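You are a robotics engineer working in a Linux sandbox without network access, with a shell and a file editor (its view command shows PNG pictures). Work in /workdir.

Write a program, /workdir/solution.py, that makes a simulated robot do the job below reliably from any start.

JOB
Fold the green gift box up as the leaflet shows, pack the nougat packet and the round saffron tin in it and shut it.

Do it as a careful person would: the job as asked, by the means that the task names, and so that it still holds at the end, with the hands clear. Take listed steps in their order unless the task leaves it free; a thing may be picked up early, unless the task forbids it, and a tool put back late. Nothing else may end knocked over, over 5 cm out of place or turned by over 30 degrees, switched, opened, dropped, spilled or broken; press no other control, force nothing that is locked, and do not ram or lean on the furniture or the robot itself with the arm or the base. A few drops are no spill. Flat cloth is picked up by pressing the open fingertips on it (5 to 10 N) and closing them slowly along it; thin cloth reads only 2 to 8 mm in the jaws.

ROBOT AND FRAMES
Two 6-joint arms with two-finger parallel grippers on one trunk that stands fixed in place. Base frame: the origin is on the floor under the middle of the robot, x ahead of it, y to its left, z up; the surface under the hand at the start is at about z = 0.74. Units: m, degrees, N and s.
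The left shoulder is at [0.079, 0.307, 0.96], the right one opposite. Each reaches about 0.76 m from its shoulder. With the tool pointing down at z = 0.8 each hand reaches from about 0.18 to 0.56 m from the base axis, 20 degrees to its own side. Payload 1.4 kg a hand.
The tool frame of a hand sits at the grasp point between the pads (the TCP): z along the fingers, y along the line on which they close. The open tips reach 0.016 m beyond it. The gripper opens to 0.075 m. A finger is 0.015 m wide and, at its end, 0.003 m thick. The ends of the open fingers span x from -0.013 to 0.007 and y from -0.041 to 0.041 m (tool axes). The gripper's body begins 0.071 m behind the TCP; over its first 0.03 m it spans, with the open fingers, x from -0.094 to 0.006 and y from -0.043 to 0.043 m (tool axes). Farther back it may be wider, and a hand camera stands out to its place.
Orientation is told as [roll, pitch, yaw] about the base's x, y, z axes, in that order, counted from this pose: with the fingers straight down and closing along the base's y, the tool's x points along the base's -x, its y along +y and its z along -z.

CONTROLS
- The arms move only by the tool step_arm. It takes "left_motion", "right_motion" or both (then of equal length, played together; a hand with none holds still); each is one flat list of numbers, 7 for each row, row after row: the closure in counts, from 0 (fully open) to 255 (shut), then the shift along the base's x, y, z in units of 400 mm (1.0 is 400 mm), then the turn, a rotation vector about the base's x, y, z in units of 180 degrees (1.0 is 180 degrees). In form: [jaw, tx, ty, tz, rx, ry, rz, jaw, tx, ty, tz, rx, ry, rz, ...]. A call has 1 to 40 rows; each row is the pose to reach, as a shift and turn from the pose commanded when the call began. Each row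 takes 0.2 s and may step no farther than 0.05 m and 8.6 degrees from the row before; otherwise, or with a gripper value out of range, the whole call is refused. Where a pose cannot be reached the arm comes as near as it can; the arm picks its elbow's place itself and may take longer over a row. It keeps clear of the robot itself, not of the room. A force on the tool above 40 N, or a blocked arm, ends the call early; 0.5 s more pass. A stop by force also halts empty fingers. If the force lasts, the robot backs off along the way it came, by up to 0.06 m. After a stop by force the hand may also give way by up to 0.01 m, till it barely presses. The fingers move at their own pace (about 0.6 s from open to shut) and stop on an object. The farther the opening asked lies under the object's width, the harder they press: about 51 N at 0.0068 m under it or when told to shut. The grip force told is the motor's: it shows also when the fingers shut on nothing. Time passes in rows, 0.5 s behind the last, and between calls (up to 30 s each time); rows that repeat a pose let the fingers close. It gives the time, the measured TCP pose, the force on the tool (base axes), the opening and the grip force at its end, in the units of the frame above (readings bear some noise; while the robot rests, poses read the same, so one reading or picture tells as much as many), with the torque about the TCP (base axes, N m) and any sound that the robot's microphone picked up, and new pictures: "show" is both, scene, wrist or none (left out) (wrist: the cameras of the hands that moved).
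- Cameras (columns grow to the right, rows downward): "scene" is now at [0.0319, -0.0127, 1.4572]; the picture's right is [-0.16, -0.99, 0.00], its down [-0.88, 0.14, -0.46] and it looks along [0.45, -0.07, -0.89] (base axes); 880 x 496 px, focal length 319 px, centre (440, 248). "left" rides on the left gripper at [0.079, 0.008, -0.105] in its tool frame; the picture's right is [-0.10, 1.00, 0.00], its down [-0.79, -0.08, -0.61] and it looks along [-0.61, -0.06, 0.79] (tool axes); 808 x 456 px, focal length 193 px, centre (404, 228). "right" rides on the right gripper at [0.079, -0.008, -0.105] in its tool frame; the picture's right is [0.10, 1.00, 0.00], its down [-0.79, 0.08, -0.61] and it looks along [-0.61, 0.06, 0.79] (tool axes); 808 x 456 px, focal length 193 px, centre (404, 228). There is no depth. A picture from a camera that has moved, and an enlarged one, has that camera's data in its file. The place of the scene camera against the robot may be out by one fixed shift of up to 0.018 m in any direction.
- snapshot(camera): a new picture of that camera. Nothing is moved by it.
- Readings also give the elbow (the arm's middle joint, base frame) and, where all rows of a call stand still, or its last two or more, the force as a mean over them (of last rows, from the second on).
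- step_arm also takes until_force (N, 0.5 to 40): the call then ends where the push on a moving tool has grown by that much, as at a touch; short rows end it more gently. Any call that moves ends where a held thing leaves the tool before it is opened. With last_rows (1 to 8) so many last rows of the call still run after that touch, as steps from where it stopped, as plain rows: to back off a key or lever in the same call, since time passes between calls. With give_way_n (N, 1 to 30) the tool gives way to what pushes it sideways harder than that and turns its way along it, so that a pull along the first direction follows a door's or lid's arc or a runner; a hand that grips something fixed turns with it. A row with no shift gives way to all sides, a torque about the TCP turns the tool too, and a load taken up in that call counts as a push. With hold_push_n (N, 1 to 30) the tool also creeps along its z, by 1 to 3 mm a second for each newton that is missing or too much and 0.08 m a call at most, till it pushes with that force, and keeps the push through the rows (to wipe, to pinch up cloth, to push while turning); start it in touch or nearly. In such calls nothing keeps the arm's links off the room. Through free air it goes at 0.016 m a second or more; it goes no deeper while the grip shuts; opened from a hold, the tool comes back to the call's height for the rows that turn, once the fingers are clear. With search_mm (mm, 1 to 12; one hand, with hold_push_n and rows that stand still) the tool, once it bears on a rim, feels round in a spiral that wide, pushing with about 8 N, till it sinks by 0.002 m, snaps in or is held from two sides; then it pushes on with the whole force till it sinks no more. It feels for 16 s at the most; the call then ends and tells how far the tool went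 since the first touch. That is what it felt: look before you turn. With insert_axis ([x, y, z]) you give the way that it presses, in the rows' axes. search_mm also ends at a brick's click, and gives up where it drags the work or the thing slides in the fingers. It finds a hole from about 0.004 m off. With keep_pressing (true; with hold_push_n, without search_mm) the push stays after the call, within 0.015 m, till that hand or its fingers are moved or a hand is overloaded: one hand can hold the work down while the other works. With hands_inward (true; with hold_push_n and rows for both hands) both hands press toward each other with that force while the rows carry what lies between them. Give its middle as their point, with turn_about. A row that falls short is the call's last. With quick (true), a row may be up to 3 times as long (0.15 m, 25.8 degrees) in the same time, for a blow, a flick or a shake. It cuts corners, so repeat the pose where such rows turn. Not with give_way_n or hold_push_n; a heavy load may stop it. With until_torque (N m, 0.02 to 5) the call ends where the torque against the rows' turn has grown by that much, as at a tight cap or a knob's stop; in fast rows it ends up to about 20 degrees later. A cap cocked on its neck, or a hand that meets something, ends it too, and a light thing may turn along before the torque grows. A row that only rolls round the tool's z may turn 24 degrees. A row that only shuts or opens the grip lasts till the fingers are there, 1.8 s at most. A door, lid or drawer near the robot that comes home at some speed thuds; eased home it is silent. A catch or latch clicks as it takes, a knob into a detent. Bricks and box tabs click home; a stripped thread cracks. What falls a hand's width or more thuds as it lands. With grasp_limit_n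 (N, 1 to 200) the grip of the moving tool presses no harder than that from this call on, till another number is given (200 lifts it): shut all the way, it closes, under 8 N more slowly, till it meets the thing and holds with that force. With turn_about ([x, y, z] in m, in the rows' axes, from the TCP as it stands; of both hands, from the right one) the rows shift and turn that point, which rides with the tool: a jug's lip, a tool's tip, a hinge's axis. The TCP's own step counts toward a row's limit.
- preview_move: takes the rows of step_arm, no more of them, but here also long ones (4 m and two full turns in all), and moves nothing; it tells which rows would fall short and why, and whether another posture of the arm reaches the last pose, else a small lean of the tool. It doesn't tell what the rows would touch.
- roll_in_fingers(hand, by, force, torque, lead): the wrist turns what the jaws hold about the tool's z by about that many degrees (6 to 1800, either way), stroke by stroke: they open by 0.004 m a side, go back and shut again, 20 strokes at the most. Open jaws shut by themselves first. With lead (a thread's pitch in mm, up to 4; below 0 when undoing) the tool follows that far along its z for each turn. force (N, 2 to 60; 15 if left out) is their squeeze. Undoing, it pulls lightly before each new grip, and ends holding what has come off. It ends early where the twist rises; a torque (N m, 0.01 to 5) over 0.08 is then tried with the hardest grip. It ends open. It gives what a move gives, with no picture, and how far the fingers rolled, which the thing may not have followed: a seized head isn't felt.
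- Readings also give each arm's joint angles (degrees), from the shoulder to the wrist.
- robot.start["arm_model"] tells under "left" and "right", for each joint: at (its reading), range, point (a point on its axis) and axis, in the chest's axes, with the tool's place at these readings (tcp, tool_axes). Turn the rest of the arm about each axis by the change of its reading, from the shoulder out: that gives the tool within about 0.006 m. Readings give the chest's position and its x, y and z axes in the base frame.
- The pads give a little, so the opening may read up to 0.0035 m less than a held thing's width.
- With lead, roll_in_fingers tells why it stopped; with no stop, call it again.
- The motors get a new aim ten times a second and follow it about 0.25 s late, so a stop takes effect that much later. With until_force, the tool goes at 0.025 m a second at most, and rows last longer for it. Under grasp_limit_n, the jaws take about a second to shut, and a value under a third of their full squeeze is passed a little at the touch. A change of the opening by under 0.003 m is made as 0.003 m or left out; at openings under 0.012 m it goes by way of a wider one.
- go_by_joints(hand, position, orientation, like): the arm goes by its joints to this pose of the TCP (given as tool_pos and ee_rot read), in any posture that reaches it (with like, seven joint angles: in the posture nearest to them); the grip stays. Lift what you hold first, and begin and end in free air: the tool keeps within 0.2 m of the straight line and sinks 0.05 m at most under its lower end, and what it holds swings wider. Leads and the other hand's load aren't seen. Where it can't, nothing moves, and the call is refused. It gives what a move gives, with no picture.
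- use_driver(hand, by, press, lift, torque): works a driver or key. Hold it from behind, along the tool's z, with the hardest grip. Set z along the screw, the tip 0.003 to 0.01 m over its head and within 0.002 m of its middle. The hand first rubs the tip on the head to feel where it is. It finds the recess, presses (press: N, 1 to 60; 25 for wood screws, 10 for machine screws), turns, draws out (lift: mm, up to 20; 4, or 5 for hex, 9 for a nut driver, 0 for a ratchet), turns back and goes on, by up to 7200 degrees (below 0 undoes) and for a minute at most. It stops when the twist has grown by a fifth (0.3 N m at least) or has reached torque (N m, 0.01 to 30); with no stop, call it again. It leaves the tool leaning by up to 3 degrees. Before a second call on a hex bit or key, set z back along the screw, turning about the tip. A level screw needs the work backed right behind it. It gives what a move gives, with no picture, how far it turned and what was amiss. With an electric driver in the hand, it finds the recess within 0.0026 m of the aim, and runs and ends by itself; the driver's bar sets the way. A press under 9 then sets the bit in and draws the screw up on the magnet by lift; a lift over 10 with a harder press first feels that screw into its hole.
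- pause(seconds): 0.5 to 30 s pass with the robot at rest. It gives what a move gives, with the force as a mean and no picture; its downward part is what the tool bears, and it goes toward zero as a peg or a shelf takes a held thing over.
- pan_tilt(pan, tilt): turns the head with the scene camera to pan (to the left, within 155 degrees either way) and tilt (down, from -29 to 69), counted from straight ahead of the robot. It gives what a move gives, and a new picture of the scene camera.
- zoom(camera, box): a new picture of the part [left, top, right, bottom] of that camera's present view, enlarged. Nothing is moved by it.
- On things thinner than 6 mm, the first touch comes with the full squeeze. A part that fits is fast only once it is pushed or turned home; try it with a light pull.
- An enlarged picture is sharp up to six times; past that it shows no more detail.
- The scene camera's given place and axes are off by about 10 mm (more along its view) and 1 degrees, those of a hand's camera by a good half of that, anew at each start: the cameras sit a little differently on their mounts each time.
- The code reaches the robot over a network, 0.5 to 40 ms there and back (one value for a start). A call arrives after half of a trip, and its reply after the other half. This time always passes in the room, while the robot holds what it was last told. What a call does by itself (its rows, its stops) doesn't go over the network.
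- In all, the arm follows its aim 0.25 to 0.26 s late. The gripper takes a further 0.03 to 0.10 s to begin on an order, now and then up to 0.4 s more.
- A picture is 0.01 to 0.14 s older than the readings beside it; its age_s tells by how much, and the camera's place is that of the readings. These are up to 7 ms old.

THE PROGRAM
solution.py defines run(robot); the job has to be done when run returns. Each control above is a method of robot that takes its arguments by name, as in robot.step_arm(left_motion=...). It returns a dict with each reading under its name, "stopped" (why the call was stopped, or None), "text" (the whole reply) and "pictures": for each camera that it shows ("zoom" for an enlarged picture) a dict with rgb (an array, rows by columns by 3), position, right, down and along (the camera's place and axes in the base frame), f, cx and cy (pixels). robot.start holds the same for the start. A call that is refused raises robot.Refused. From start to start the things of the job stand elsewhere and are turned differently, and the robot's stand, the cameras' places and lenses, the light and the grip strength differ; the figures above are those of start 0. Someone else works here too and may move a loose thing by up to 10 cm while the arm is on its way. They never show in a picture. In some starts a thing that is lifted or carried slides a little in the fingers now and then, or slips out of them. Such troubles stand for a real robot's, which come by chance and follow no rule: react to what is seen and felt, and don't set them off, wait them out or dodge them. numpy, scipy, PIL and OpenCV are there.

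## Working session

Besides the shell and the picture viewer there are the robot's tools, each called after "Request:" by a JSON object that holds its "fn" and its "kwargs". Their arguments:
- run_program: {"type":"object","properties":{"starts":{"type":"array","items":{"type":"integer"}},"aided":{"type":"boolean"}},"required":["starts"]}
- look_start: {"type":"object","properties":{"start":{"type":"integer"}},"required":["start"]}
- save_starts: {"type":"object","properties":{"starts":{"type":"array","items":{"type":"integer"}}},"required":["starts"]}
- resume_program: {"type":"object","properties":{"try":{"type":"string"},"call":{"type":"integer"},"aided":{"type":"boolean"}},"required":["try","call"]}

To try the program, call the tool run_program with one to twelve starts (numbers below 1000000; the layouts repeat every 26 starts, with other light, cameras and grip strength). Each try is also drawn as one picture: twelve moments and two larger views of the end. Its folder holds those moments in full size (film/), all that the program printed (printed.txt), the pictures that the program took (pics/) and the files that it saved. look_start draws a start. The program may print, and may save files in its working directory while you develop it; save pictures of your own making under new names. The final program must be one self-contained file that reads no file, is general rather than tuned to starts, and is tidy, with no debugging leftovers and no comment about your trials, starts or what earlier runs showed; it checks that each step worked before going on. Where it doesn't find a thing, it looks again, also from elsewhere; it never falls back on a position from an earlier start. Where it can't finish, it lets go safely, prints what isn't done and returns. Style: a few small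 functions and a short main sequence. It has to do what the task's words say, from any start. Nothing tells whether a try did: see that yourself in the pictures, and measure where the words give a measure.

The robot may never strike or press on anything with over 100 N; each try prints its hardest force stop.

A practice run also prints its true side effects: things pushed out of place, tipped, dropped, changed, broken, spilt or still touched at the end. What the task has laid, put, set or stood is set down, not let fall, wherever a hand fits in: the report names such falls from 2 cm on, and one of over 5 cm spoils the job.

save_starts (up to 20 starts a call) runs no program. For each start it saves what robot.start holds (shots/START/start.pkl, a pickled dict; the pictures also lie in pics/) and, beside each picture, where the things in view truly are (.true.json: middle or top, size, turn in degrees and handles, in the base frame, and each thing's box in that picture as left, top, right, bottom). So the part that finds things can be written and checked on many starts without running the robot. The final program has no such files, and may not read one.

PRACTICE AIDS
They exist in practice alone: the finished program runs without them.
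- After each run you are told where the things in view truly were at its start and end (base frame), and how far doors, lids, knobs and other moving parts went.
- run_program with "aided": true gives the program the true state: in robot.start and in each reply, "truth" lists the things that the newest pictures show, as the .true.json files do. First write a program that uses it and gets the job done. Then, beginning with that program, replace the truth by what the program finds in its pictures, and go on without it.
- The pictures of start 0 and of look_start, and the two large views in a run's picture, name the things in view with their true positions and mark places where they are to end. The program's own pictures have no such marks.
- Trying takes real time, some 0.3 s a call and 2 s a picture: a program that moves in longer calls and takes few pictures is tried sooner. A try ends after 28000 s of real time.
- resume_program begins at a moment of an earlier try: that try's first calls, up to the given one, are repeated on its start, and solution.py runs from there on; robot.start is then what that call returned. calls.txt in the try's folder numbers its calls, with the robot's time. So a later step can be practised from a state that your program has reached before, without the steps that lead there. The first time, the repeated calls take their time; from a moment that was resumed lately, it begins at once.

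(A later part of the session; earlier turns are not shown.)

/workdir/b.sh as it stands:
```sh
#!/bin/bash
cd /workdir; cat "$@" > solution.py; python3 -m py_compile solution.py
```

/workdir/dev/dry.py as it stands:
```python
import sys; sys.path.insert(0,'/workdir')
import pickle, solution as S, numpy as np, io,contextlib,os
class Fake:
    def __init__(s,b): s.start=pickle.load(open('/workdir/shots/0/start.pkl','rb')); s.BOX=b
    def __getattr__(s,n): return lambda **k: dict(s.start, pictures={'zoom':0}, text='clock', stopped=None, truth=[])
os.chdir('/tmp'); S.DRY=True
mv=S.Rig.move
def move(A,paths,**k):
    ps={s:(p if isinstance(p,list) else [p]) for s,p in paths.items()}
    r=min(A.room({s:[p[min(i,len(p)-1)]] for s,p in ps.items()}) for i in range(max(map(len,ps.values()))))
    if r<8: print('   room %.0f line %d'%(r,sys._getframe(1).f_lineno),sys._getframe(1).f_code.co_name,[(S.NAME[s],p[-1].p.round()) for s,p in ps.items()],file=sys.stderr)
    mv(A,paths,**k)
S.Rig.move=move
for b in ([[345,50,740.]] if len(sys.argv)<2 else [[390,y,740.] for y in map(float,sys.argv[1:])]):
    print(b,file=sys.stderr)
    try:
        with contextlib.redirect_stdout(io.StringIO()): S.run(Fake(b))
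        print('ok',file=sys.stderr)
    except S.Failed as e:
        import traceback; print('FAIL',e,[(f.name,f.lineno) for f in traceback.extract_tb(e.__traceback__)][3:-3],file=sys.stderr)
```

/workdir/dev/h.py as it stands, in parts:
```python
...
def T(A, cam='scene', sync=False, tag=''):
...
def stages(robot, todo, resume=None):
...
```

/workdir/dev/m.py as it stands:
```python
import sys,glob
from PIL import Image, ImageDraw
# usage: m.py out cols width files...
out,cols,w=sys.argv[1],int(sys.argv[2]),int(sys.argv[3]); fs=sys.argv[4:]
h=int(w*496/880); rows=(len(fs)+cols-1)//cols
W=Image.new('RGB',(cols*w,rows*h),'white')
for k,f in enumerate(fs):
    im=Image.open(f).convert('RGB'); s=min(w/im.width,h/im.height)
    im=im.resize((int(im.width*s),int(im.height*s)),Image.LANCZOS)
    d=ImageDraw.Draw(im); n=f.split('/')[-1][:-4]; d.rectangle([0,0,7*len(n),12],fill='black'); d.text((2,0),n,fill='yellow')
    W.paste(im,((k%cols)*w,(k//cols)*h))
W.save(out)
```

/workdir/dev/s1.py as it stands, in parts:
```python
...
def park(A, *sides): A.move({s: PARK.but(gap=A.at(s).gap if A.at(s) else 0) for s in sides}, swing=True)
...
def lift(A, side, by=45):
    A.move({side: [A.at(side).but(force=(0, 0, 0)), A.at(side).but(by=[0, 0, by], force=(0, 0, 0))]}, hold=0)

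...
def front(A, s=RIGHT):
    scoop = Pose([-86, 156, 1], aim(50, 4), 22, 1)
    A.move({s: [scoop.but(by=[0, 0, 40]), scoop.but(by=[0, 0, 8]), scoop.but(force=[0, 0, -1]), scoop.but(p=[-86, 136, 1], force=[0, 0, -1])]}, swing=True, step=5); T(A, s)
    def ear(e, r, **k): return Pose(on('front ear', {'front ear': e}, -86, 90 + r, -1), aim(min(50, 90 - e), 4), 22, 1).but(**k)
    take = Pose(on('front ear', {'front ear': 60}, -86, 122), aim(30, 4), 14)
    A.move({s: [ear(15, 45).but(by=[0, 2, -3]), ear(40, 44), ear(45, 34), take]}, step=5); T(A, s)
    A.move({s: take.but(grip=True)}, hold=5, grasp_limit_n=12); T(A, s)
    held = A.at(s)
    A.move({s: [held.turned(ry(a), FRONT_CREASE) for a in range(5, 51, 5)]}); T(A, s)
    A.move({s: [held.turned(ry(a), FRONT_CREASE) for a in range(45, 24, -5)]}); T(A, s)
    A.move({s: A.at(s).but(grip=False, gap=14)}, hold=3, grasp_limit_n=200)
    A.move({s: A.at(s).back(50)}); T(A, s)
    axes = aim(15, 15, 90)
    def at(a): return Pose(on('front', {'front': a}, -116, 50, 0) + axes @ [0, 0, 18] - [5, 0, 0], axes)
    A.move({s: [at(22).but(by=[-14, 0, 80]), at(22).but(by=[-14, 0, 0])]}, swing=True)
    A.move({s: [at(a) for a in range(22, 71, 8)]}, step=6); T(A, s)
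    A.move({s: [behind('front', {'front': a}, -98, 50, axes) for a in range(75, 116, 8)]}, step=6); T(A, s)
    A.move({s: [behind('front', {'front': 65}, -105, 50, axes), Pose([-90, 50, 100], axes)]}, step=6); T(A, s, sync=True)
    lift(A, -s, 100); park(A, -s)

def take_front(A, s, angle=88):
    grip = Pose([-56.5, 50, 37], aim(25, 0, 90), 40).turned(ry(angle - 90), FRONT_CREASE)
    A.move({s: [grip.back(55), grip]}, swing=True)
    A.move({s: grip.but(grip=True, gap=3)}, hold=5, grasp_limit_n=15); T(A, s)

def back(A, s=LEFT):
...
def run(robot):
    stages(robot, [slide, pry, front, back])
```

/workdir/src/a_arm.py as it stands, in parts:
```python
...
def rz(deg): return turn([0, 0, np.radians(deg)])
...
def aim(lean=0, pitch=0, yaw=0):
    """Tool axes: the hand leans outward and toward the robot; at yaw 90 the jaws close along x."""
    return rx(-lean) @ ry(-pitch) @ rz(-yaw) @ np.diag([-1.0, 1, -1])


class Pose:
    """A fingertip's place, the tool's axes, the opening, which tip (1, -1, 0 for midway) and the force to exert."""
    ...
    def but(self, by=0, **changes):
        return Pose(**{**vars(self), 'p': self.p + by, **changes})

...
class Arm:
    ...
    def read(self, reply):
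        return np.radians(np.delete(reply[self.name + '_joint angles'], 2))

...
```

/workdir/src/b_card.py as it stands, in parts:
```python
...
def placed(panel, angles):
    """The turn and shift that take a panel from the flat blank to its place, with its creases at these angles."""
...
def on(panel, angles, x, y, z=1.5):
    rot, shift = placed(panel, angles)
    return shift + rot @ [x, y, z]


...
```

Request:
{"fn": "run_program", "kwargs": {"starts": [0], "aided": true}}

```text
start 0: the program ran to its end; ended at 100 s after 48 calls; force stops 0; side effects: none; picture: runs/023_start0/film.png
truly, at the start (base frame, m): green gift box middle [0.345, 0.05, 0.741], turned -90.0 degrees; nougat packet middle [0.385, -0.315, 0.756], turned -75.0 degrees; green gift box inside top [0.349, 0.05, 0.743], turned -90.0 degrees; round saffron tin middle [0.296, -0.338, 0.756], turned -75.0 degrees; sweets board middle [0.339, -0.327, 0.744], turned -75.0 degrees; green gift box left inner wall middle [0.345, 0.238, 0.741], turned to 0.0 degrees (shut 90.0, open 0.0); green gift box left wall top middle [0.345, 0.206, 0.741], turned to 0.0 degrees (shut 90.0, open 0.0); green gift box right inner wall middle [0.345, -0.138, 0.741], turned to 0.0 degrees (shut 90.0, open 0.0); green gift box left outer wall middle [0.345, 0.173, 0.741], turned to -0.0 degrees (shut 90.0, open 0.0); green gift box right wall top middle [0.345, -0.106, 0.741], turned to 0.0 degrees (shut 90.0, open 0.0); green gift box left front ear middle [0.26, 0.165, 0.741], turned to -0.0 degrees (shut 90.0, open 0.0); green gift box right outer wall middle [0.345, -0.073, 0.741], turned to -0.0 degrees (shut 90.0, open 0.0); green gift box left back ear middle [0.43, 0.165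, 0.741], turned to 0.0 degrees (shut 90.0, open 0.0); green gift box right back ear middle [0.43, -0.065, 0.741], turned to 0.0 degrees (shut 90.0, open 0.0); green gift box right front ear middle [0.26, -0.065, 0.741], turned to -0.0 degrees (shut 90.0, open 0.0); green gift box right lid wing middle [0.516, -0.054, 0.741], turned to 0.0 degrees (shut 90.0, open 0.0)
truly, at the end (base frame, m): green gift box middle [0.409, 0.053, 0.742], turned -77.0 degrees; nougat packet middle [0.385, -0.315, 0.756], turned -75.0 degrees; green gift box inside top [0.413, 0.054, 0.743], turned -77.0 degrees; round saffron tin middle [0.296, -0.338, 0.756], turned -75.0 degrees; green gift box right front ear middle [0.358, -0.073, 0.763], turned to 32.0 degrees (shut 90.0, open 0.0); green gift box front wall middle [0.327, 0.034, 0.751], turned to 19.2 degrees (shut 90.0, open 0.0); green gift box right outer wall middle [0.437, -0.067, 0.742], turned to 0.0 degrees (shut 90.0, open 0.0); green gift box right wall top middle [0.445, -0.099, 0.742], turned to 0.0 degrees (shut 90.0, open 0.0); green gift box left back ear middle [0.465, 0.184, 0.742], turned to 0.3 degrees (shut 90.0, open 0.0); green gift box right inner wall middle [0.452, -0.13, 0.742], turned to -0.0 degrees (shut 90.0, open 0.0); green gift box left lid wing middle [0.552, 0.193, 0.742], turned to 0.3 degrees (shut 90.0, open 0.0); green gift box left inner wall middle [0.366, 0.236, 0.742], turned to -0.0 degrees (shut 90.0, open 0.0); green gift box left wall top middle [0.373, 0.205, 0.742], turned to -0.0 degrees (shut 90.0, open 0.0); green gift box right back ear middle [0.518, -0.039, 0.742], turned to 0.0 degrees (shut 90.0, open 0.0); green gift box left outer wall middle [0.381, 0.173, 0.742],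 turned to 0.1 degrees (shut 90.0, open 0.0); green gift box back wall middle [0.493, 0.073, 0.741], turned to -0.0 degrees (shut 90.0, open 0.0)
truly, parts that move: green gift box left inner wall turns from 90 (shut) to 0 (open) degrees: 0 at the start, 0 to 0 on the way, -0 at the end; green gift box left wall top turns from 90 (shut) to 0 (open) degrees: 0 at the start, 0 to 0 on the way, -0 at the end; green gift box right inner wall turns from 90 (shut) to 0 (open) degrees: 0 at the start, 0 to 0 on the way, -0 at the end; green gift box left outer wall turns from 90 (shut) to 0 (open) degrees: -0 at the start, -0 to 0.3 on the way, 0.1 at the end; green gift box right wall top turns from 90 (shut) to 0 (open) degrees: 0 at the start, 0 to 0 on the way, 0 at the end; green gift box left front ear turns from 90 (shut) to 0 (open) degrees: -0 at the start, -0 to 0.3 on the way, 0.2 at the end; green gift box right outer wall turns from 90 (shut) to 0 (open) degrees: -0 at the start, -0 to -0 on the way, 0 at the end; green gift box left back ear turns from 90 (shut) to 0 (open) degrees: 0 at the start, 0 to 0.3 on the way, 0.3 at the end
T6  box [-12.  -1.   2.] -3.0 tilt 0 | l[-0.  1.  1.] w70 r[-1. -1. -1.] w0
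== slide ends at call 6
T8  box [0. 0. 2.] 0.0 tilt 0 | l[-7.  3. -0.] w0 r[-1. -1. -1.] w0
T12  RFE=6 box [0. 0. 2.] 0.0 tilt 0 | l[-7.  3. -0.] w0 r[  4. -11.  -5.] w0
T14  RFE=6 box [0. 0. 2.] 0.0 tilt 0 | l[-7.  3. -0.] w0 r[-1.  1. -2.] w0
T17  RFE=6 box [0. 0. 1.] 0.0 tilt 0 | l[-5.  2. -1.] w40 r[-1.  1. -2.] w0
== pry ends at call 17
T19  RFE=6 box [0. 0. 1.] 0.0 tilt 0 | l[-5.  2. -0.] w40 r[ 3.  5. -2.] w22
T21  RFE=51 box [0. 0. 1.] 0.0 tilt 0 | l[-4.  3. -0.] w40 r[-0.  2. -2.] w15
T23  RFE=60 box [0. 0. 1.] 0.0 tilt 0 | l[-5.  3. -1.] w40 r[-0. -0. -1.] w3
T25  FW=46 RFE=62 box [0. 0. 1.] 0.0 tilt 0 | l[-5.  3. -0.] w40 r[-6.  3. -2.] w3
T27  FW=22 RFE=60 box [0. 0. 1.] 0.0 tilt 0 | l[-5.  3. -0.] w40 r[-5.  2. -3.] w3
T30  FW=20 RFE=32 box [0. 0. 1.] 0.0 tilt 0 | l[-5.  3. -0.] w40 r[-1.  1. -3.] w14
T33  FW=37 RFE=32 box [ 6. -2.  2.] 4.0 tilt 0 | l[-4.  3. -1.] w40 r[-18.   9. -12.] w0
T35  FW=36 RFE=32 box [26.  4.  1.] 16.0 tilt 0 | l[-1.  5. -1.] w40 r[-25.  17. -10.] w0
T37  FW=19 RFE=32 box [26.  4.  1.] 16.0 tilt 0 | l[ 0.  5. -1.] w40 r[ 1.  1. -2.] w0
== front ends at call 39
T42  FW=19 RFE=32 box [0. 0. 2.] 0.0 tilt 0 | l[-1.  1. -1.] w40 r[-0.  2.  0.] w0
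T44  FW=19 RFE=32 box [0. 0. 2.] 0.0 tilt 0 | l[-1.  1. -0.] w40 r[0. 1. 1.] w0
T46  FW=19 RFE=32 box [0. 0. 2.] 0.0 tilt 0 | l[-1. -0. -1.] w0 r[-1.  1.  0.] w0
T48  FW=19 RFE=32 box [0. 0. 2.] 0.0 tilt 0 | l[-1. -1.  0.] w0 r[-19.  13. -22.] w0
== back ends at call 48
```

```bash
cd /workdir && python3 - <<'E'
s=open('dev/s1.py').read()
a=s.index("    A.move({s: take.but(grip=True)}, hold=5"); b=s.index("def take_front")
s=s[:a]+'''    A.move({s: take.but(grip=True)}, hold=5, grasp_limit_n=4); T(A, s)
    def at(a):
        rot, _ = placed('front ear', {'front': a, 'front ear': 60})
        return Pose(on('front ear', {'front': a, 'front ear': 60}, -86, 122), rot @ rz(4 + 0.72 * a) @ aim(90), 3, grip=True)
    A.move({s: [at(a) for a in range(5, 46, 5)]}); T(A, s)
    A.move({s: [at(a) for a in range(50, 91, 5)]}); T(A, s)
    A.move({s: [at(a) for a in range(85, 64, -5)]}); T(A, s)
    A.move({s: A.at(s).but(grip=False, gap=14)}, hold=3, grasp_limit_n=200)
    A.move({s: A.at(s).back(60)}); T(A, s, sync=True)
    lift(A, -s, 100); park(A, -s)

'''+s[b:]
s=s.replace("angle=88","angle=64").replace("stages(robot, [slide, pry, front, back])","stages(robot, [front, back], ('023_start0', 'pry'))")
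open('dev/s1.py','w').write(s)
E
./b.sh src/a_arm.py src/b_card.py dev/h.py dev/s1.py && python3 dev/dry.py && python3 dev/dry.py 150 250; head -20 runs/023_start0/calls.txt | cut -c1-80 | tail -5
```

```text
16 38.6 s step_arm
17 38.6 s snapshot
18 44.7 s step_arm
19 44.7 s snapshot
20 48.5 s step_arm[345, 50, 740.0]
   room -14 line 380 front [('right', array([-86., 136.,   1.]))]
   room -13 line 383 front [('right', array([-86., 106.,  29.]))]
   room -9 line 384 front [('right', array([-86., 106.,  29.]))]
   room -3 line 388 front [('right', array([-58., 106.,  42.]))]
ok
[390, 150.0, 740.0]
   room -7 line 380 front [('right', array([-86., 136.,   1.]))]
   room -6 line 383 front [('right', array([-86., 106.,  29.]))]
   room -2 line 384 front [('right', array([-86., 106.,  29.]))]
   room 4 line 388 front [('right', array([-58., 106.,  42.]))]
   room -2 line 389 front [('right', array([-29., 106.,  31.]))]
   room 1 line 390 front [('right', array([-44., 106.,  40.]))]
   room 3 line 392 front [('right', array([-34., 125.,  96.]))]
ok
[390, 250.0, 740.0]
   room -20 line 380 front [('right', array([-86., 136.,   1.]))]
   room -40 line 383 front [('right', array([-86., 106.,  29.]))]
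   room -26 line 384 front [('right', array([-86., 106.,  29.]))]
   room -25 line 388 front [('right', array([-58., 106.,  42.]))]
   room -99 line 389 front [('right', array([-29., 106.,  31.]))]
FAIL the right hand cannot reach [-31. 106.  33.] [('front', 389), ('move', 12)]
```

```bash
cd /workdir; ls; cat src/a_arm.py; cat src/b_card.py
```

```text
__pycache__
b.sh
dev
pics
runs
shots
solution.py
src
start0
v.sh
import cv2
import numpy as np
from scipy.ndimage import map_coordinates
from scipy.optimize import least_squares

# Lengths are in mm. The box frame has its origin under the middle of the box's floor, x toward
# the lid, y to the left and z up. Hand poses are written for the left hand and mirrored for the right.
LEFT, RIGHT = 1, -1
NAME = {LEFT: 'left', RIGHT: 'right'}
FRICTION_LAG = np.radians([0.33, 0.95, 0.75, 0.8, 0.88, 0.75])
STIFFNESS = np.array([80, 80, 80, 10, 10, 10]) * 1000.0
EASY_POSTURE = np.radians([0, 30, 80, 30, 90, 0])
# Spheres (x, y, z, radius) that wrap the hand, in tool axes.
HAND_SPHERES = np.array([[0, 30, 0, 15], [0, -30, 0, 15], [-75, 28, -72, 25], [-75, -28, -72, 25], [-20, 28, -72, 25],
                         [-20, -28, -72, 25], [-44, 0, -135, 42], [30, 0, -130, 25], [95, 0, -115, 36]])


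class Failed(Exception):
    """A step did not work."""


def turn(vector):
    return cv2.Rodrigues(np.asarray(vector, float))[0]


def turn_vector(matrix):
    return cv2.Rodrigues(matrix)[0].ravel()


def rx(deg): return turn([np.radians(deg), 0, 0])
def ry(deg): return turn([0, np.radians(deg), 0])
def rz(deg): return turn([0, 0, np.radians(deg)])
def sin(deg): return np.sin(np.radians(deg))
def cos(deg): return np.cos(np.radians(deg))


def aim(lean=0, pitch=0, yaw=0):
    """Tool axes: the hand leans outward and toward the robot; at yaw 90 the jaws close along x."""
    return rx(-lean) @ ry(-pitch) @ rz(-yaw) @ np.diag([-1.0, 1, -1])


class Pose:
    """A fingertip's place, the tool's axes, the opening, which tip (1, -1, 0 for midway) and the force to exert."""

    def __init__(self, p, axes, gap=0, tip=0, force=(0, 0, 0), grip=False):
        self.p, self.axes, self.gap, self.tip = np.array(p, float), axes, gap, tip
        self.force, self.grip = np.array(force, float), grip

    def but(self, by=0, **changes):
        return Pose(**{**vars(self), 'p': self.p + by, **changes})

    def back(self, distance):
        return self.but(by=-distance * self.axes[:, 2], force=(0, 0, 0))

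    def turned(self, matrix, about):
        return self.but(p=about + matrix @ (self.p - about), axes=matrix @ self.axes)

    def toward(self, other, t):
        def mix(a, b): return a + t * (b - a)
        axes = turn(t * turn_vector(other.axes @ self.axes.T)) @ self.axes
        return Pose(mix(self.p, other.p), axes, mix(self.gap, other.gap), mix(self.tip, other.tip),
                    mix(self.force, other.force), other.grip)

    def offset(self):
        return np.array([1.5, self.tip * (self.gap / 2 + 1), 16])

    def jaw(self):
        return 255 if self.grip else int(round(255 * (1 - np.clip(self.gap, 0, 75) / 75)))


class Arm:
    """Kinematics of one arm, and the joint angles that it was last sent to."""

    def __init__(self, start, side):
        model, used = start['arm_model'][NAME[side]], [0, 1, 3, 4, 5, 6]
        chest = np.array(start['chest position'])
        self.side, self.name = side, NAME[side]
        self.at, self.limits = np.radians(model['at'])[used], np.radians(model['range'])[used]
        self.points = (np.array(model['point'])[used] + chest) * 1000
        self.axes = np.array([a / np.linalg.norm(a) for a in np.array(model['axis'])[used]])
        self.tcp, self.tool = (np.array(model['tcp']) + chest) * 1000, turn(turn_vector(np.array(model['tool_axes']).T))
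        self.error = np.zeros(6)
        self.sent, self.wanted, self.lead, self.pose = self.read(start), self.read(start), np.zeros(6), None

    def read(self, reply):
        return np.radians(np.delete(reply[self.name + '_joint angles'], 2))

    def forward(self, q):
        """TCP, tool axes, Jacobian and a point on each joint's axis."""
        rot, shift, axes, points = np.eye(3), np.zeros(3), [], []
        for axis, point, angle in zip(self.axes, self.points, q - self.at):
            axes.append(rot @ axis)
            points.append(rot @ point + shift)
            rot = rot @ turn(axis * angle)
            shift = points[-1] - rot @ point
        tcp, axes, points = rot @ self.tcp + shift, np.array(axes), np.array(points)
        return tcp, rot @ self.tool, np.vstack([np.cross(axes, tcp - points).T, axes.T]), points

    def inverse(self, tcp, axes, q):
        """Joint readings that truly put the tool there, or None."""
        weight = np.array([1, 1, 1, 200, 200, 200])
        for q in (q, EASY_POSTURE):
            for _ in range(40):
                p, rot, jac, _ = self.forward(q + self.error)
                miss, jac = np.r_[tcp - p, turn_vector(axes @ rot.T)] * weight, jac * weight[:, None]
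                if np.linalg.norm(miss) < 0.05:
                    return q
                step = np.linalg.solve(jac.T @ jac + 30 * np.eye(6), jac.T @ miss)
                q = np.clip(q + step * min(1, 0.4 / np.abs(step).max()), *self.limits.T)
        return None

    def spheres(self, q):
        tcp, rot, _, j = self.forward(q)
        links = [j[4], j[3], (2 * j[3] + j[2]) / 3, (j[3] + 2 * j[2]) / 3, j[2]]
        return np.vstack([tcp + HAND_SPHERES[:, :3] @ rot.T, links]), np.r_[HAND_SPHERES[:, 3], 50, 59, 50, 50, 60]


class Rig:
    """Moves both arms through poses given in the box frame, allowing for their soft, sticky joints."""

    def __init__(self, robot):
        self.robot, self.reply = robot, robot.start
        self.arms = {side: Arm(robot.start, side) for side in NAME}
        self.origin, self.yaw = np.array([0, 0, 740.0]), 0.0

    def frame(self, side):
        return rz(self.yaw) @ np.diag([1.0, side, 1])

    def tool(self, side, pose):
        frame = self.frame(side)
        return self.origin + frame @ (pose.p - pose.axes @ pose.offset()), frame @ pose.axes @ np.diag([1.0, side, 1])

    def pose_of(self, side, q, like):
        tcp, rot = self.arms[side].forward(q + self.arms[side].error)[:2]
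        axes = self.frame(side).T @ rot @ np.diag([1.0, side, 1])
        return like.but(p=self.frame(side).T @ (tcp - self.origin) + axes @ like.offset(), axes=axes)

    def tip(self, side):
        """Where the fingertip is by the readings."""
        arm = self.arms[side]
        return self.pose_of(side, arm.read(self.reply), arm.pose).p

    def at(self, side):
        return self.arms[side].pose

    def set_box(self, origin, yaw):
        self.origin, self.yaw = np.array(origin, float), yaw
        for side, arm in self.arms.items():
            arm.pose = arm.pose and self.pose_of(side, arm.wanted, arm.pose)

    def solve(self, side, pose, q):
        q = self.arms[side].inverse(*self.tool(side, pose), q)
        if q is None:
            raise Failed('the %s hand cannot reach %s' % (NAME[side], pose.p.round()))
        return q

    def plan(self, side, poses, step, swing):
        """Joint angles and poses, row by row; with swing, the first pose is reached by the joints."""
        arm, rows = self.arms[side], []
        q, last = arm.wanted, arm.pose
        for pose in poses:
            if swing and not rows:
                goal = self.solve(side, pose, q)
                count = int(np.degrees(np.abs(goal - q).max()) / 4) + 1
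                rows = [(q + (goal - q) * (i + 1) / count, pose) for i in range(count)]
            else:
                angle = np.degrees(np.linalg.norm(turn_vector(pose.axes @ last.axes.T)))
                count = int(max(np.linalg.norm(pose.p - last.p) / step, angle / min(6, step / 2 + 1),
                                np.linalg.norm(pose.force - last.force) / 2.5)) + 1
                for i in range(count):
                    between = last.toward(pose, (i + 1) / count)
                    q = self.solve(side, between, q)
                    rows.append((q, between))
            q, last = rows[-1]
        return rows

    def commands(self, side, rows):
        """Joint targets that lead the wanted ones by the friction's lag and by the force to exert."""
        arm, out, last = self.arms[side], [], self.arms[side].sent
        for q, pose in rows:
            arm.lead = np.clip(arm.lead + (q - arm.wanted) / np.radians(0.15), -1, 1)
            arm.wanted, arm.pose = q, pose
            push = arm.forward(q + arm.error)[2][:3].T @ self.frame(side) @ pose.force / STIFFNESS
            target = np.clip(q + FRICTION_LAG * arm.lead + push, arm.limits[:, 0] + 0.005, arm.limits[:, 1] - 0.005)
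            (p0, r0), (p1, r1) = arm.forward(last)[:2], arm.forward(target)[:2]
            count = int(max(np.linalg.norm(p1 - p0) / 46, np.linalg.norm(turn_vector(r1 @ r0.T)) / np.radians(8))) + 1
            out += [(last + (target - last) * (i + 1) / count, pose.jaw()) for i in range(count)]
            last = target
        return out

    def move(self, paths, step=12, swing=False, hold=1, **options):
        """Run one hand or both ({side: pose or poses}) along straight lines, step mm a row."""
        plans = {s: self.plan(s, p if isinstance(p, list) else [p], step, swing) for s, p in paths.items()}
        rows = {side: self.commands(side, plan) for side, plan in plans.items()}
        total = max(map(len, rows.values())) + hold
        for first in range(0, total, 40):
            motions = {}
            for side, targets in rows.items():
                arm, flat = self.arms[side], []
                p0, r0 = arm.forward(arm.sent)[:2]
                for arm.sent, jaw in (targets + targets[-1:] * total)[first:min(total, first + 40)]:
                    p, r = arm.forward(arm.sent)[:2]
                    flat += [jaw, *((p - p0) / 400), *(turn_vector(r @ r0.T) / np.pi)]
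                motions[arm.name + '_motion'] = [float(v) for v in flat]
            self.reply = self.robot.step_arm(**motions, **options)
            if self.reply['stopped'] or 'out of reach' in self.reply['text']:
                raise Failed('a move ended early: %s' % (self.reply['stopped'] or self.reply['text'].split('\n')[-1]))

    def width(self, side):
        return self.reply[NAME[side] + '_grip_width'] * 1000

    def room(self, paths):
        """Least slack (mm or degrees) along the paths: to joint limits, the trunk and the other arm."""
        slack, spheres = [], {s: [a.spheres(a.wanted)] for s, a in self.arms.items()}
        for side, poses in paths.items():
            arm, q, spheres[side] = self.arms[side], EASY_POSTURE, []
            for pose in poses:
                q = arm.inverse(*self.tool(side, pose), q)
                if q is None:
                    return -99
                slack.append(3 * np.degrees(np.abs(arm.limits - q[:, None]).min()))
                centres, radii = arm.spheres(q)
                spheres[side].append((centres, radii))
                slack.append((np.linalg.norm(np.maximum(centres[:, [0, 2]] - [160, 875], 0), axis=1) - radii).min())
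        slack += [(np.linalg.norm(a[:, None] - b, axis=2) - ra[:, None] - rb).min()
                  for a, ra in spheres[LEFT] for b, rb in spheres[RIGHT]]
        return min(slack)

    def choose(self, paths_for, choices, enough=20):
        """The first of the choices whose paths leave enough room, else the roomiest."""
        rooms = []
        for choice in choices:
            rooms.append(self.room(paths_for(choice)))
            if rooms[-1] >= enough:
                break
        return choices[int(np.argmax(rooms))]


# The left half of the flat blank. Each panel: parent, a point on its crease, the turn that folds it, outline.
PANELS = {
    'floor': (None, None, None, [(-56.5, 0), (-56.5, 93), (56.5, 93), (56.5, 0)]),
    'front': ('floor', (-56.5, 0), ry, [(-105.5, 0), (-106.5, 4.5), (-110, 9), (-116, 11), (-116, 91.5), (-56.5, 91.5), (-56.5, 0)]),
    'back': ('floor', (56.5, 0), lambda a: ry(-a), [(56.5, 0), (56.5, 91.5), (116, 91.5), (116, 0)]),
    'lid': ('back', (116, 0), lambda a: ry(-a), [(116, 0), (116, 83.5), (226.5, 83.5), (226.5, 0)]),
    'tuck': ('lid', (226.5, 0), lambda a: ry(-a), [(226.5, 0), (226.5, 78), (259, 78), (267, 76.4), (274, 71.5), (279, 64.5), (280.5, 56.5), (280.5, 0)]),
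    'front ear': ('front', (0, 90), rx, [(-114.5, 90), (-112, 118), (-99, 144), (-62, 144), (-58.8, 141), (-58.8, 90)]),
    'back ear': ('back', (0, 90), rx, [(58.8, 90), (58.8, 141), (62, 144), (99, 144), (112, 118), (114.5, 90)]),
    'outer': ('floor', (0, 93), rx, [(-58, 93), (-58.3, 152), (58.3, 152), (58, 93)]),
    'top': ('outer', (0, 152), rx, [(-58.3, 152), (-54.5, 159), (54.5, 159), (58.3, 152)]),
    'inner': ('top', (0, 159), rx, [(-54.3, 159), (-51, 218.5), (51, 218.5), (54.3, 159)]),
    'wing': ('lid', (0, 82), rx, [(119, 82), (121.8, 93.6), (128.7, 105), (138.7, 115.3), (151.5, 124.7), (166, 133.1), (203.3, 133.1), (220.3, 82)]),
}


def placed(panel, angles):
    """The turn and shift that take a panel from the flat blank to its place, with its creases at these angles."""
    parent, crease, fold, _ = PANELS[panel]
    if parent is None:
        return np.eye(3), np.zeros(3)
    (rot, shift), own, crease = placed(parent, angles), fold(angles.get(panel, 0)), np.array([*crease, 1.5])
    return rot @ own, shift + rot @ (crease - own @ crease)


def on(panel, angles, x, y, z=1.5):
    rot, shift = placed(panel, angles)
    return shift + rot @ [x, y, z]


def finger_points():
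    """Points on the edges of the shut fingers, in tool axes from between their tips."""
    d = np.arange(0, 69, 1.5)
    wide = np.interp(d, [0, 10, 30, 45, 55, 68], [-5.5, -14.5, -36.5, -51.5, -65.5, -95])
    thick = np.interp(d, [0, 25, 68], [2, 7, 28])
    return np.vstack([np.c_[5.5 + t * (wide - 5.5), sign * (thick + t * (2.5 - thick)), -d]
                      for t in np.linspace(0, 1, 9) for sign in (1, -1)])


FINGER = finger_points()


def behind(panel, angles, x, y, axes, face=-1):
    """Shut fingers with their tips at (x, y) of a panel, just touching its outer (-1) or inner (1) face."""
    rot, shift = placed(panel, angles)
    points = FINGER @ axes.T @ rot + [x, y, 0]
    outline = np.float32(PANELS[panel][3])
    over = [cv2.pointPolygonTest(outline, (float(p[0]), abs(float(p[1]))), False) >= 0 for p in points]
    depth = 1.5 + (-face * points[over, 2]).max()
    return Pose(shift + rot @ [x, y, 1.5 + face * depth], axes)
```

```bash
cd /workdir; cat dev/h.py; cat dev/s1.py; cat dev/dry.py; cat b.sh v.sh
```

```text
# ---- development harness
import pickle, os
np.set_printoptions(precision=1, suppress=True, linewidth=200)
OFF0 = {LEFT: np.radians([-0.89, -0.25, 1.09, -1.1, -1.9, 0.1]), RIGHT: np.radians([0.34, 0.62, -0.27, 0.86, 2.76, 0.69])}
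class Count:
    def __init__(s, r): s.r = r; s.n = 0; s.start = r.start; s.Refused = getattr(r, 'Refused', KeyError)
    def __getattr__(s, k):
        def f(**a):
            s.n += 1; r = getattr(s.r, k)(**a)
            ex = [l for l in r['text'].split('\n') if not l.startswith(('clock', 'left_', 'right_', 'chest', 'head', 'left joints', 'right joints'))]
            if ex and k in ('step_arm', 'pause'): print('  !%d' % s.n, str(ex)[:200])
            return r
        return f
TRUE = {}
def T(A, cam='scene', sync=False, tag=''):
    if cam == 'scene':
        c = A.cam0; q = (A.origin / 1000 + [0.02, 0, 0.04] - c['position']) @ np.array([c['right'], c['down'], c['along']]).T
        u = np.array([c['cx'], c['cy']]) + c['f'] * q[:2] / q[2]
        r = A.robot.zoom(camera='scene', box=[int(u[0] - 120), int(u[1] - 67), int(u[0] + 120), int(u[1] + 67)])
    else: r = A.robot.snapshot(camera=NAME[cam])
    o = []
    for t in r.get('truth') or []:
        TRUE[t['name']] = t
        if t['name'] == 'green gift box':
            o.append('box %s %.1f tilt %s' % ((np.array(t['centre']) * 1000 - A.origin).round(0), t['yaw'] + 90 - A.yaw, t['tilt']))
            if sync: A.set_box([t['centre'][0] * 1000, t['centre'][1] * 1000, 740], t['yaw'] + 90)
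        elif 'now' in t and abs(t['now']) > 1.5: o.append(''.join(x[0] for x in t['name'].split()[3:]).upper() + '=%.0f' % t['now'])
    print('T%d' % A.robot.n, tag, ' '.join(sorted(o)), '|', *['%s%s w%.0f' % (NAME[s][0], (A.tip(s) - A.at(s).p).round(0), A.width(s)) for s in NAME if A.at(s)])
def pack(o):
    if type(o).__name__ in ('Arm', 'Pose', 'Eye', 'Card'): return ('@', type(o).__name__, pack(vars(o)))
    if isinstance(o, dict): return {k: pack(v) for k, v in o.items()}
    return o
def unpack(o):
    if isinstance(o, tuple) and len(o) == 3 and isinstance(o[0], str) and o[0] == '@':
        x = object.__new__(globals()[o[1]]); vars(x).update(unpack(o[2])); return x
    if isinstance(o, dict): return {k: unpack(v) for k, v in o.items()}
    return o
def stages(robot, todo, resume=None):
    fake = type(robot).__name__ == 'Fake'
    if resume:
        d = unpack(pickle.load(open('/workdir/runs/%s/%s.pkl' % resume, 'rb')))
        A = object.__new__(Rig); A.robot = Count(robot); A.reply = robot.start; A.robot.n = d.pop('n'); vars(A).update(d)
        if fake and robot.BOX[0] != 345: A.origin = np.array(robot.BOX)
    else:
        A = Rig(Count(robot)); A.cam0 = {k: v for k, v in robot.start['pictures']['scene'].items() if k != 'rgb'}
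        for s in NAME: A.arms[s].error = OFF0[s]
        A.origin = np.array(robot.BOX if fake else [345, 50, 740.])
    for f in todo:
        try: f(A)
        except Failed as e:
            if fake: raise
            import traceback; print('FAILED', e, [(f.name, f.lineno) for f in traceback.extract_tb(e.__traceback__)][1:-1]); return
        pickle.dump(pack({**{k: v for k, v in vars(A).items() if k not in ('robot', 'reply')}, 'n': A.robot.n}), open(f.__name__ + '.pkl', 'wb')); print('==', f.__name__, 'ends at call', A.robot.n)

PARK = Pose([-30, 230, 190], aim(15, 10, 20))
FRONT_CREASE = np.array([-56.5, 0, 1.5])
def park(A, *sides): A.move({s: PARK.but(gap=A.at(s).gap if A.at(s) else 0) for s in sides}, swing=True)
def press(A, side, pose, force=16):
    A.move({side: [pose.but(by=[0, 0, 45]), pose.but(by=[0, 0, 12]), pose.but(by=[0, 0, -2]), pose.but(force=[0, 0, -force])]}, swing=True)
def lift(A, side, by=45):
    A.move({side: [A.at(side).but(force=(0, 0, 0)), A.at(side).but(by=[0, 0, by], force=(0, 0, 0))]}, hold=0)

def slide(A):
    park(A, LEFT, RIGHT)
    d = 395 - A.origin[0]
    if abs(d) > 5:
        press(A, LEFT, Pose([0, 20, 3], aim(0, 10), 70), 6)
        A.move({LEFT: A.at(LEFT).but(by=[d, 0, 0], force=[5 * np.sign(d), 0, -6])}, step=6)
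        lift(A, LEFT); park(A, LEFT)
        A.set_box(A.origin + [d, 0, 0], 0)
    T(A, sync=True)

def pry(A, s=RIGHT):
    press(A, -s, Pose([-82, 65, 3], aim(35, 0, 90)))
    T(A, sync=True)
    tip = Pose([-80, 157, 0], aim(0, 0))
    A.move({s: [tip.but(by=[0, 0, 40]), tip.but(by=[0, 0, 10])]}, swing=True, hold=0)
    edge = tip.but(p=[-80, 146, 0])
    def at(a, F=2.5):
        d, n = np.array([0, cos(a), sin(a)]), np.array([0, -sin(a), cos(a)])
        return Pose([-80, 90, 1.5] + 56 * d - 1.5 * n, aim(-min(a, 18)), force=-F * d)
    A.move({s: [tip.but(by=[0, 0, -3]), tip.but(force=[0, 0, -3]), edge.but(force=[0, -2.5, -3]), edge.but(force=[0, -4, -3])]}, step=4)
    A.move({s: [edge.but(force=[0, -3, -2]), at(0)] + [at(a) for a in range(4, 42, 4)]}, step=10, hold=0); T(A, s)
    A.move({s: [A.at(s).but(by=[0, 10, 8], force=(0, 0, 0)), tip.but(by=[0, 10, 50])]}); T(A, s)
    lift(A, -s, 20)
    press(A, -s, Pose([10, 60, 3], aim(35, 0, 90), 40)); T(A, s, sync=True)

def front(A, s=RIGHT):
    scoop = Pose([-86, 156, 1], aim(50, 4), 22, 1)
    A.move({s: [scoop.but(by=[0, 0, 40]), scoop.but(by=[0, 0, 8]), scoop.but(force=[0, 0, -1]), scoop.but(p=[-86, 136, 1], force=[0, 0, -1])]}, swing=True, step=5); T(A, s)
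    def ear(e, r, **k): return Pose(on('front ear', {'front ear': e}, -86, 90 + r, -1), aim(min(50, 90 - e), 4), 22, 1).but(**k)
    take = Pose(on('front ear', {'front ear': 60}, -86, 122), aim(30, 4), 14)
    A.move({s: [ear(15, 45).but(by=[0, 2, -3]), ear(40, 44), ear(45, 34), take]}, step=5); T(A, s)
    A.move({s: take.but(grip=True)}, hold=5, grasp_limit_n=4); T(A, s)
    def at(a):
        rot, _ = placed('front ear', {'front': a, 'front ear': 60})
        return Pose(on('front ear', {'front': a, 'front ear': 60}, -86, 122), rot @ rz(4 + 0.72 * a) @ aim(90), 3, grip=True)
    A.move({s: [at(a) for a in range(5, 46, 5)]}); T(A, s)
    A.move({s: [at(a) for a in range(50, 91, 5)]}); T(A, s)
    A.move({s: [at(a) for a in range(85, 64, -5)]}); T(A, s)
    A.move({s: A.at(s).but(grip=False, gap=14)}, hold=3, grasp_limit_n=200)
    A.move({s: A.at(s).back(60)}); T(A, s, sync=True)
    lift(A, -s, 100); park(A, -s)

def take_front(A, s, angle=64):
    grip = Pose([-56.5, 50, 37], aim(25, 0, 90), 40).turned(ry(angle - 90), FRONT_CREASE)
    A.move({s: [grip.back(55), grip]}, swing=True)
    A.move({s: grip.but(grip=True, gap=3)}, hold=5, grasp_limit_n=15); T(A, s)

def back(A, s=LEFT):
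    take_front(A, -s)
    held = A.at(-s)
    up = held.turned(ry(11), np.array([280, 0, 0])).turned(rx(-8), np.array([0, 133, 0]))
    axes = rz(45) @ aim(48, 0)
    under = Pose([143, 100, 3], axes)
    out = under.but(by=[-30, 45, 25])
    A.move({-s: up}); T(A)
    A.move({s: out.but(by=[0, 30, 80])}, swing=True); T(A, s)
    A.move({-s: held.but(force=[0, 0, -8])}); T(A)
def run(robot):
    stages(robot, [front, back], ('023_start0', 'pry'))
import sys; sys.path.insert(0,'/workdir')
import pickle, solution as S, numpy as np, io,contextlib,os
class Fake:
    def __init__(s,b): s.start=pickle.load(open('/workdir/shots/0/start.pkl','rb')); s.BOX=b
    def __getattr__(s,n): return lambda **k: dict(s.start, pictures={'zoom':0}, text='clock', stopped=None, truth=[])
os.chdir('/tmp'); S.DRY=True
mv=S.Rig.move
def move(A,paths,**k):
    ps={s:(p if isinstance(p,list) else [p]) for s,p in paths.items()}
    r=min(A.room({s:[p[min(i,len(p)-1)]] for s,p in ps.items()}) for i in range(max(map(len,ps.values()))))
    if r<8: print('   room %.0f line %d'%(r,sys._getframe(1).f_lineno),sys._getframe(1).f_code.co_name,[(S.NAME[s],p[-1].p.round()) for s,p in ps.items()],file=sys.stderr)
    mv(A,paths,**k)
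S.Rig.move=move
for b in ([[345,50,740.]] if len(sys.argv)<2 else [[390,y,740.] for y in map(float,sys.argv[1:])]):
    print(b,file=sys.stderr)
    try:
        with contextlib.redirect_stdout(io.StringIO()): S.run(Fake(b))
        print('ok',file=sys.stderr)
    except S.Failed as e:
        import traceback; print('FAIL',e,[(f.name,f.lineno) for f in traceback.extract_tb(e.__traceback__)][3:-3],file=sys.stderr)
#!/bin/bash
cd /workdir; cat "$@" > solution.py; python3 -m py_compile solution.py
#!/bin/bash
# v.sh cols width [glob] : montage of last run's pictures
cd /workdir; d=${RUN:-$(ls -d runs/* | tail -1)}; echo $d
python3 dev/m.py pics/a.png $1 $2 $(ls $d/pics/${3:-*}.png | grep -v '/000_')
```

Request:
{"fn": "resume_program", "kwargs": {"try": "023_start0", "call": 17, "aided": true}}

```text
start 0: the program ran to its end; ended at 87 s after 26 calls; force stops 0; side effects: gift box front is still touched; picture: runs/024_start0/film.png
truly, at the start (base frame, m): green gift box middle [0.345, 0.05, 0.741], turned -90.0 degrees; nougat packet middle [0.385, -0.315, 0.756], turned -75.0 degrees; green gift box inside top [0.349, 0.05, 0.743], turned -90.0 degrees; round saffron tin middle [0.296, -0.338, 0.756], turned -75.0 degrees; sweets board middle [0.339, -0.327, 0.744], turned -75.0 degrees; green gift box left inner wall middle [0.345, 0.238, 0.741], turned to 0.0 degrees (shut 90.0, open 0.0); green gift box left wall top middle [0.345, 0.206, 0.741], turned to 0.0 degrees (shut 90.0, open 0.0); green gift box right inner wall middle [0.345, -0.138, 0.741], turned to 0.0 degrees (shut 90.0, open 0.0); green gift box left outer wall middle [0.345, 0.173, 0.741], turned to -0.0 degrees (shut 90.0, open 0.0); green gift box right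 wall top middle [0.345, -0.106, 0.741], turned to 0.0 degrees (shut 90.0, open 0.0); green gift box left front ear middle [0.26, 0.165, 0.741], turned to -0.0 degrees (shut 90.0, open 0.0); green gift box right outer wall middle [0.345, -0.073, 0.741], turned to -0.0 degrees (shut 90.0, open 0.0); green gift box left back ear middle [0.43, 0.165, 0.741], turned to 0.0 degrees (shut 90.0, open 0.0); green gift box right back ear middle [0.43, -0.065, 0.741], turned to 0.0 degrees (shut 90.0, open 0.0); green gift box right front ear middle [0.26, -0.065, 0.741], turned to -0.0 degrees (shut 90.0, open 0.0); green gift box right lid wing middle [0.516, -0.054, 0.741], turned to 0.0 degrees (shut 90.0, open 0.0)
truly, at the end (base frame, m): green gift box middle [0.389, 0.048, 0.746], turned -90.0 degrees; green gift box inside top [0.393, 0.048, 0.747], turned -90.0 degrees; green gift box right front ear middle [0.304, -0.061, 0.756], turned to 36.6 degrees (shut 90.0, open 0.0); green gift box front wall middle [0.304, 0.048, 0.742], turned to 4.0 degrees (shut 90.0, open 0.0); green gift box right outer wall middle [0.389, -0.075, 0.746], turned to 0.5 degrees (shut 90.0, open 0.0); green gift box right wall top middle [0.389, -0.108, 0.746], turned to -0.0 degrees (shut 90.0, open 0.0); green gift box left back ear middle [0.474, 0.163, 0.752], turned to 1.3 degrees (shut 90.0, open 0.0); green gift box right inner wall middle [0.389, -0.14, 0.746], turned to -0.0 degrees (shut 90.0, open 0.0); green gift box left lid wing middle [0.561, 0.151, 0.757], turned to 1.2 degrees (shut 90.0, open 0.0); green gift box left inner wall middle [0.39, 0.236, 0.746], turned to -0.0 degrees (shut 90.0, open 0.0); green gift box left wall top middle [0.39, 0.204, 0.746], turned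 to -0.0 degrees (shut 90.0, open 0.0); green gift box left outer wall middle [0.39, 0.171, 0.746], turned to 0.5 degrees (shut 90.0, open 0.0); green gift box right back ear middle [0.473, -0.067, 0.751], turned to 0.0 degrees (shut 90.0, open 0.0); green gift box left front ear middle [0.305, 0.163, 0.742], turned to 0.4 degrees (shut 90.0, open 0.0); green gift box back wall middle [0.475, 0.048, 0.751], turned to -0.5 degrees (shut 90.0, open 0.0); green gift box lid middle [0.56, 0.047, 0.756], turned to 0.0 degrees (shut 90.0, open 0.0)
truly, parts that move: green gift box left inner wall turns from 90 (shut) to 0 (open) degrees: 0 at the start, 0 to 0 on the way, -0 at the end; green gift box left wall top turns from 90 (shut) to 0 (open) degrees: 0 at the start, 0 to 0 on the way, -0 at the end; green gift box right inner wall turns from 90 (shut) to 0 (open) degrees: 0 at the start, 0 to 0 on the way, -0 at the end; green gift box left outer wall turns from 90 (shut) to 0 (open) degrees: -0 at the start, -0 to 1.6 on the way, 0.5 at the end; green gift box right wall top turns from 90 (shut) to 0 (open) degrees: 0 at the start, 0 to 0 on the way, -0 at the end; green gift box left front ear turns from 90 (shut) to 0 (open) degrees: -0 at the start, -0 to 0.4 on the way, 0.4 at the end; green gift box right outer wall turns from 90 (shut) to 0 (open) degrees: -0 at the start, -0 to 0.5 on the way, 0.5 at the end; green gift box left back ear turns from 90 (shut) to 0 (open) degrees: 0 at the start, 0 to 1.5 on the way, 1.3 at the end
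T19  RFE=6 box [0. 0. 1.] 0.0 tilt 0 | l[-4.  3. -0.] w40 r[ 3.  6. -2.] w22
T21  RFE=50 box [0. 0. 1.] 0.0 tilt 0 | l[-4.  3. -0.] w40 r[-0.  3. -2.] w15
T23  RFE=60 box [0. 0. 2.] 0.0 tilt 0 | l[-5.  3. -0.] w40 r[-0. -0. -0.] w2
T25  FW=14 LOW=2 RFE=60 box [ 1. -1.  4.] 1.0 tilt 2 | l[-5.  3.  0.] w40 r[-15.   4.  -3.] w8
T27  FW=28 RFE=73 box [10. -1.  1.] 5.0 tilt 0 | l[-3.  3. -1.] w40 r[-17.   2.   6.] w15
T29  FW=17 RFE=67 box [10. -1.  1.] 5.0 tilt 0 | l[-3.  3. -1.] w40 r[-8.  4. -3.] w15
T32  FW=10 RFE=37 box [ 7. -1.  1.] 3.0 tilt 0 | l[-3.  3. -0.] w40 r[-4. -1.  1.] w14
== front ends at call 34
T37  FW=10 RFE=37 box [0. 0. 1.] 0.0 tilt 0 | l[-2.  0.  0.] w40 r[-0. -2. -0.] w0
T39  FW=10 RFE=37 box [0. 0. 1.] 0.0 tilt 0 | l[-2.  0.  0.] w40 r[ 1. -1. -1.] w0
T41  FW=10 RFE=37 box [0. 0. 1.] 0.0 tilt 0 | l[-3. -2. -1.] w0 r[ 0. -1. -1.] w0
T43  FW=4 RFE=37 box [-1.  0.  6.] 0.0 tilt 4 | l[-4. -2. -1.] w0 r[-27.  31. -29.] w0
== back ends at call 43
```

```bash
cd /workdir; ls runs/024_start0/pics; ./v.sh 3 530
```

```text
023_right.json
023_right.png
026_right.json
026_right.png
028_right.json
028_right.png
031_right.json
031_right.png
033_right.json
033_right.png
036_right.json
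036_right.png
038_right.json
038_right.png
041_right.json
041_right.png
048_right.json
048_right.png
051_zoom.json
051_zoom.png
053_left.json
053_left.png
056_zoom.json
056_zoom.png
runs/024_start0
```

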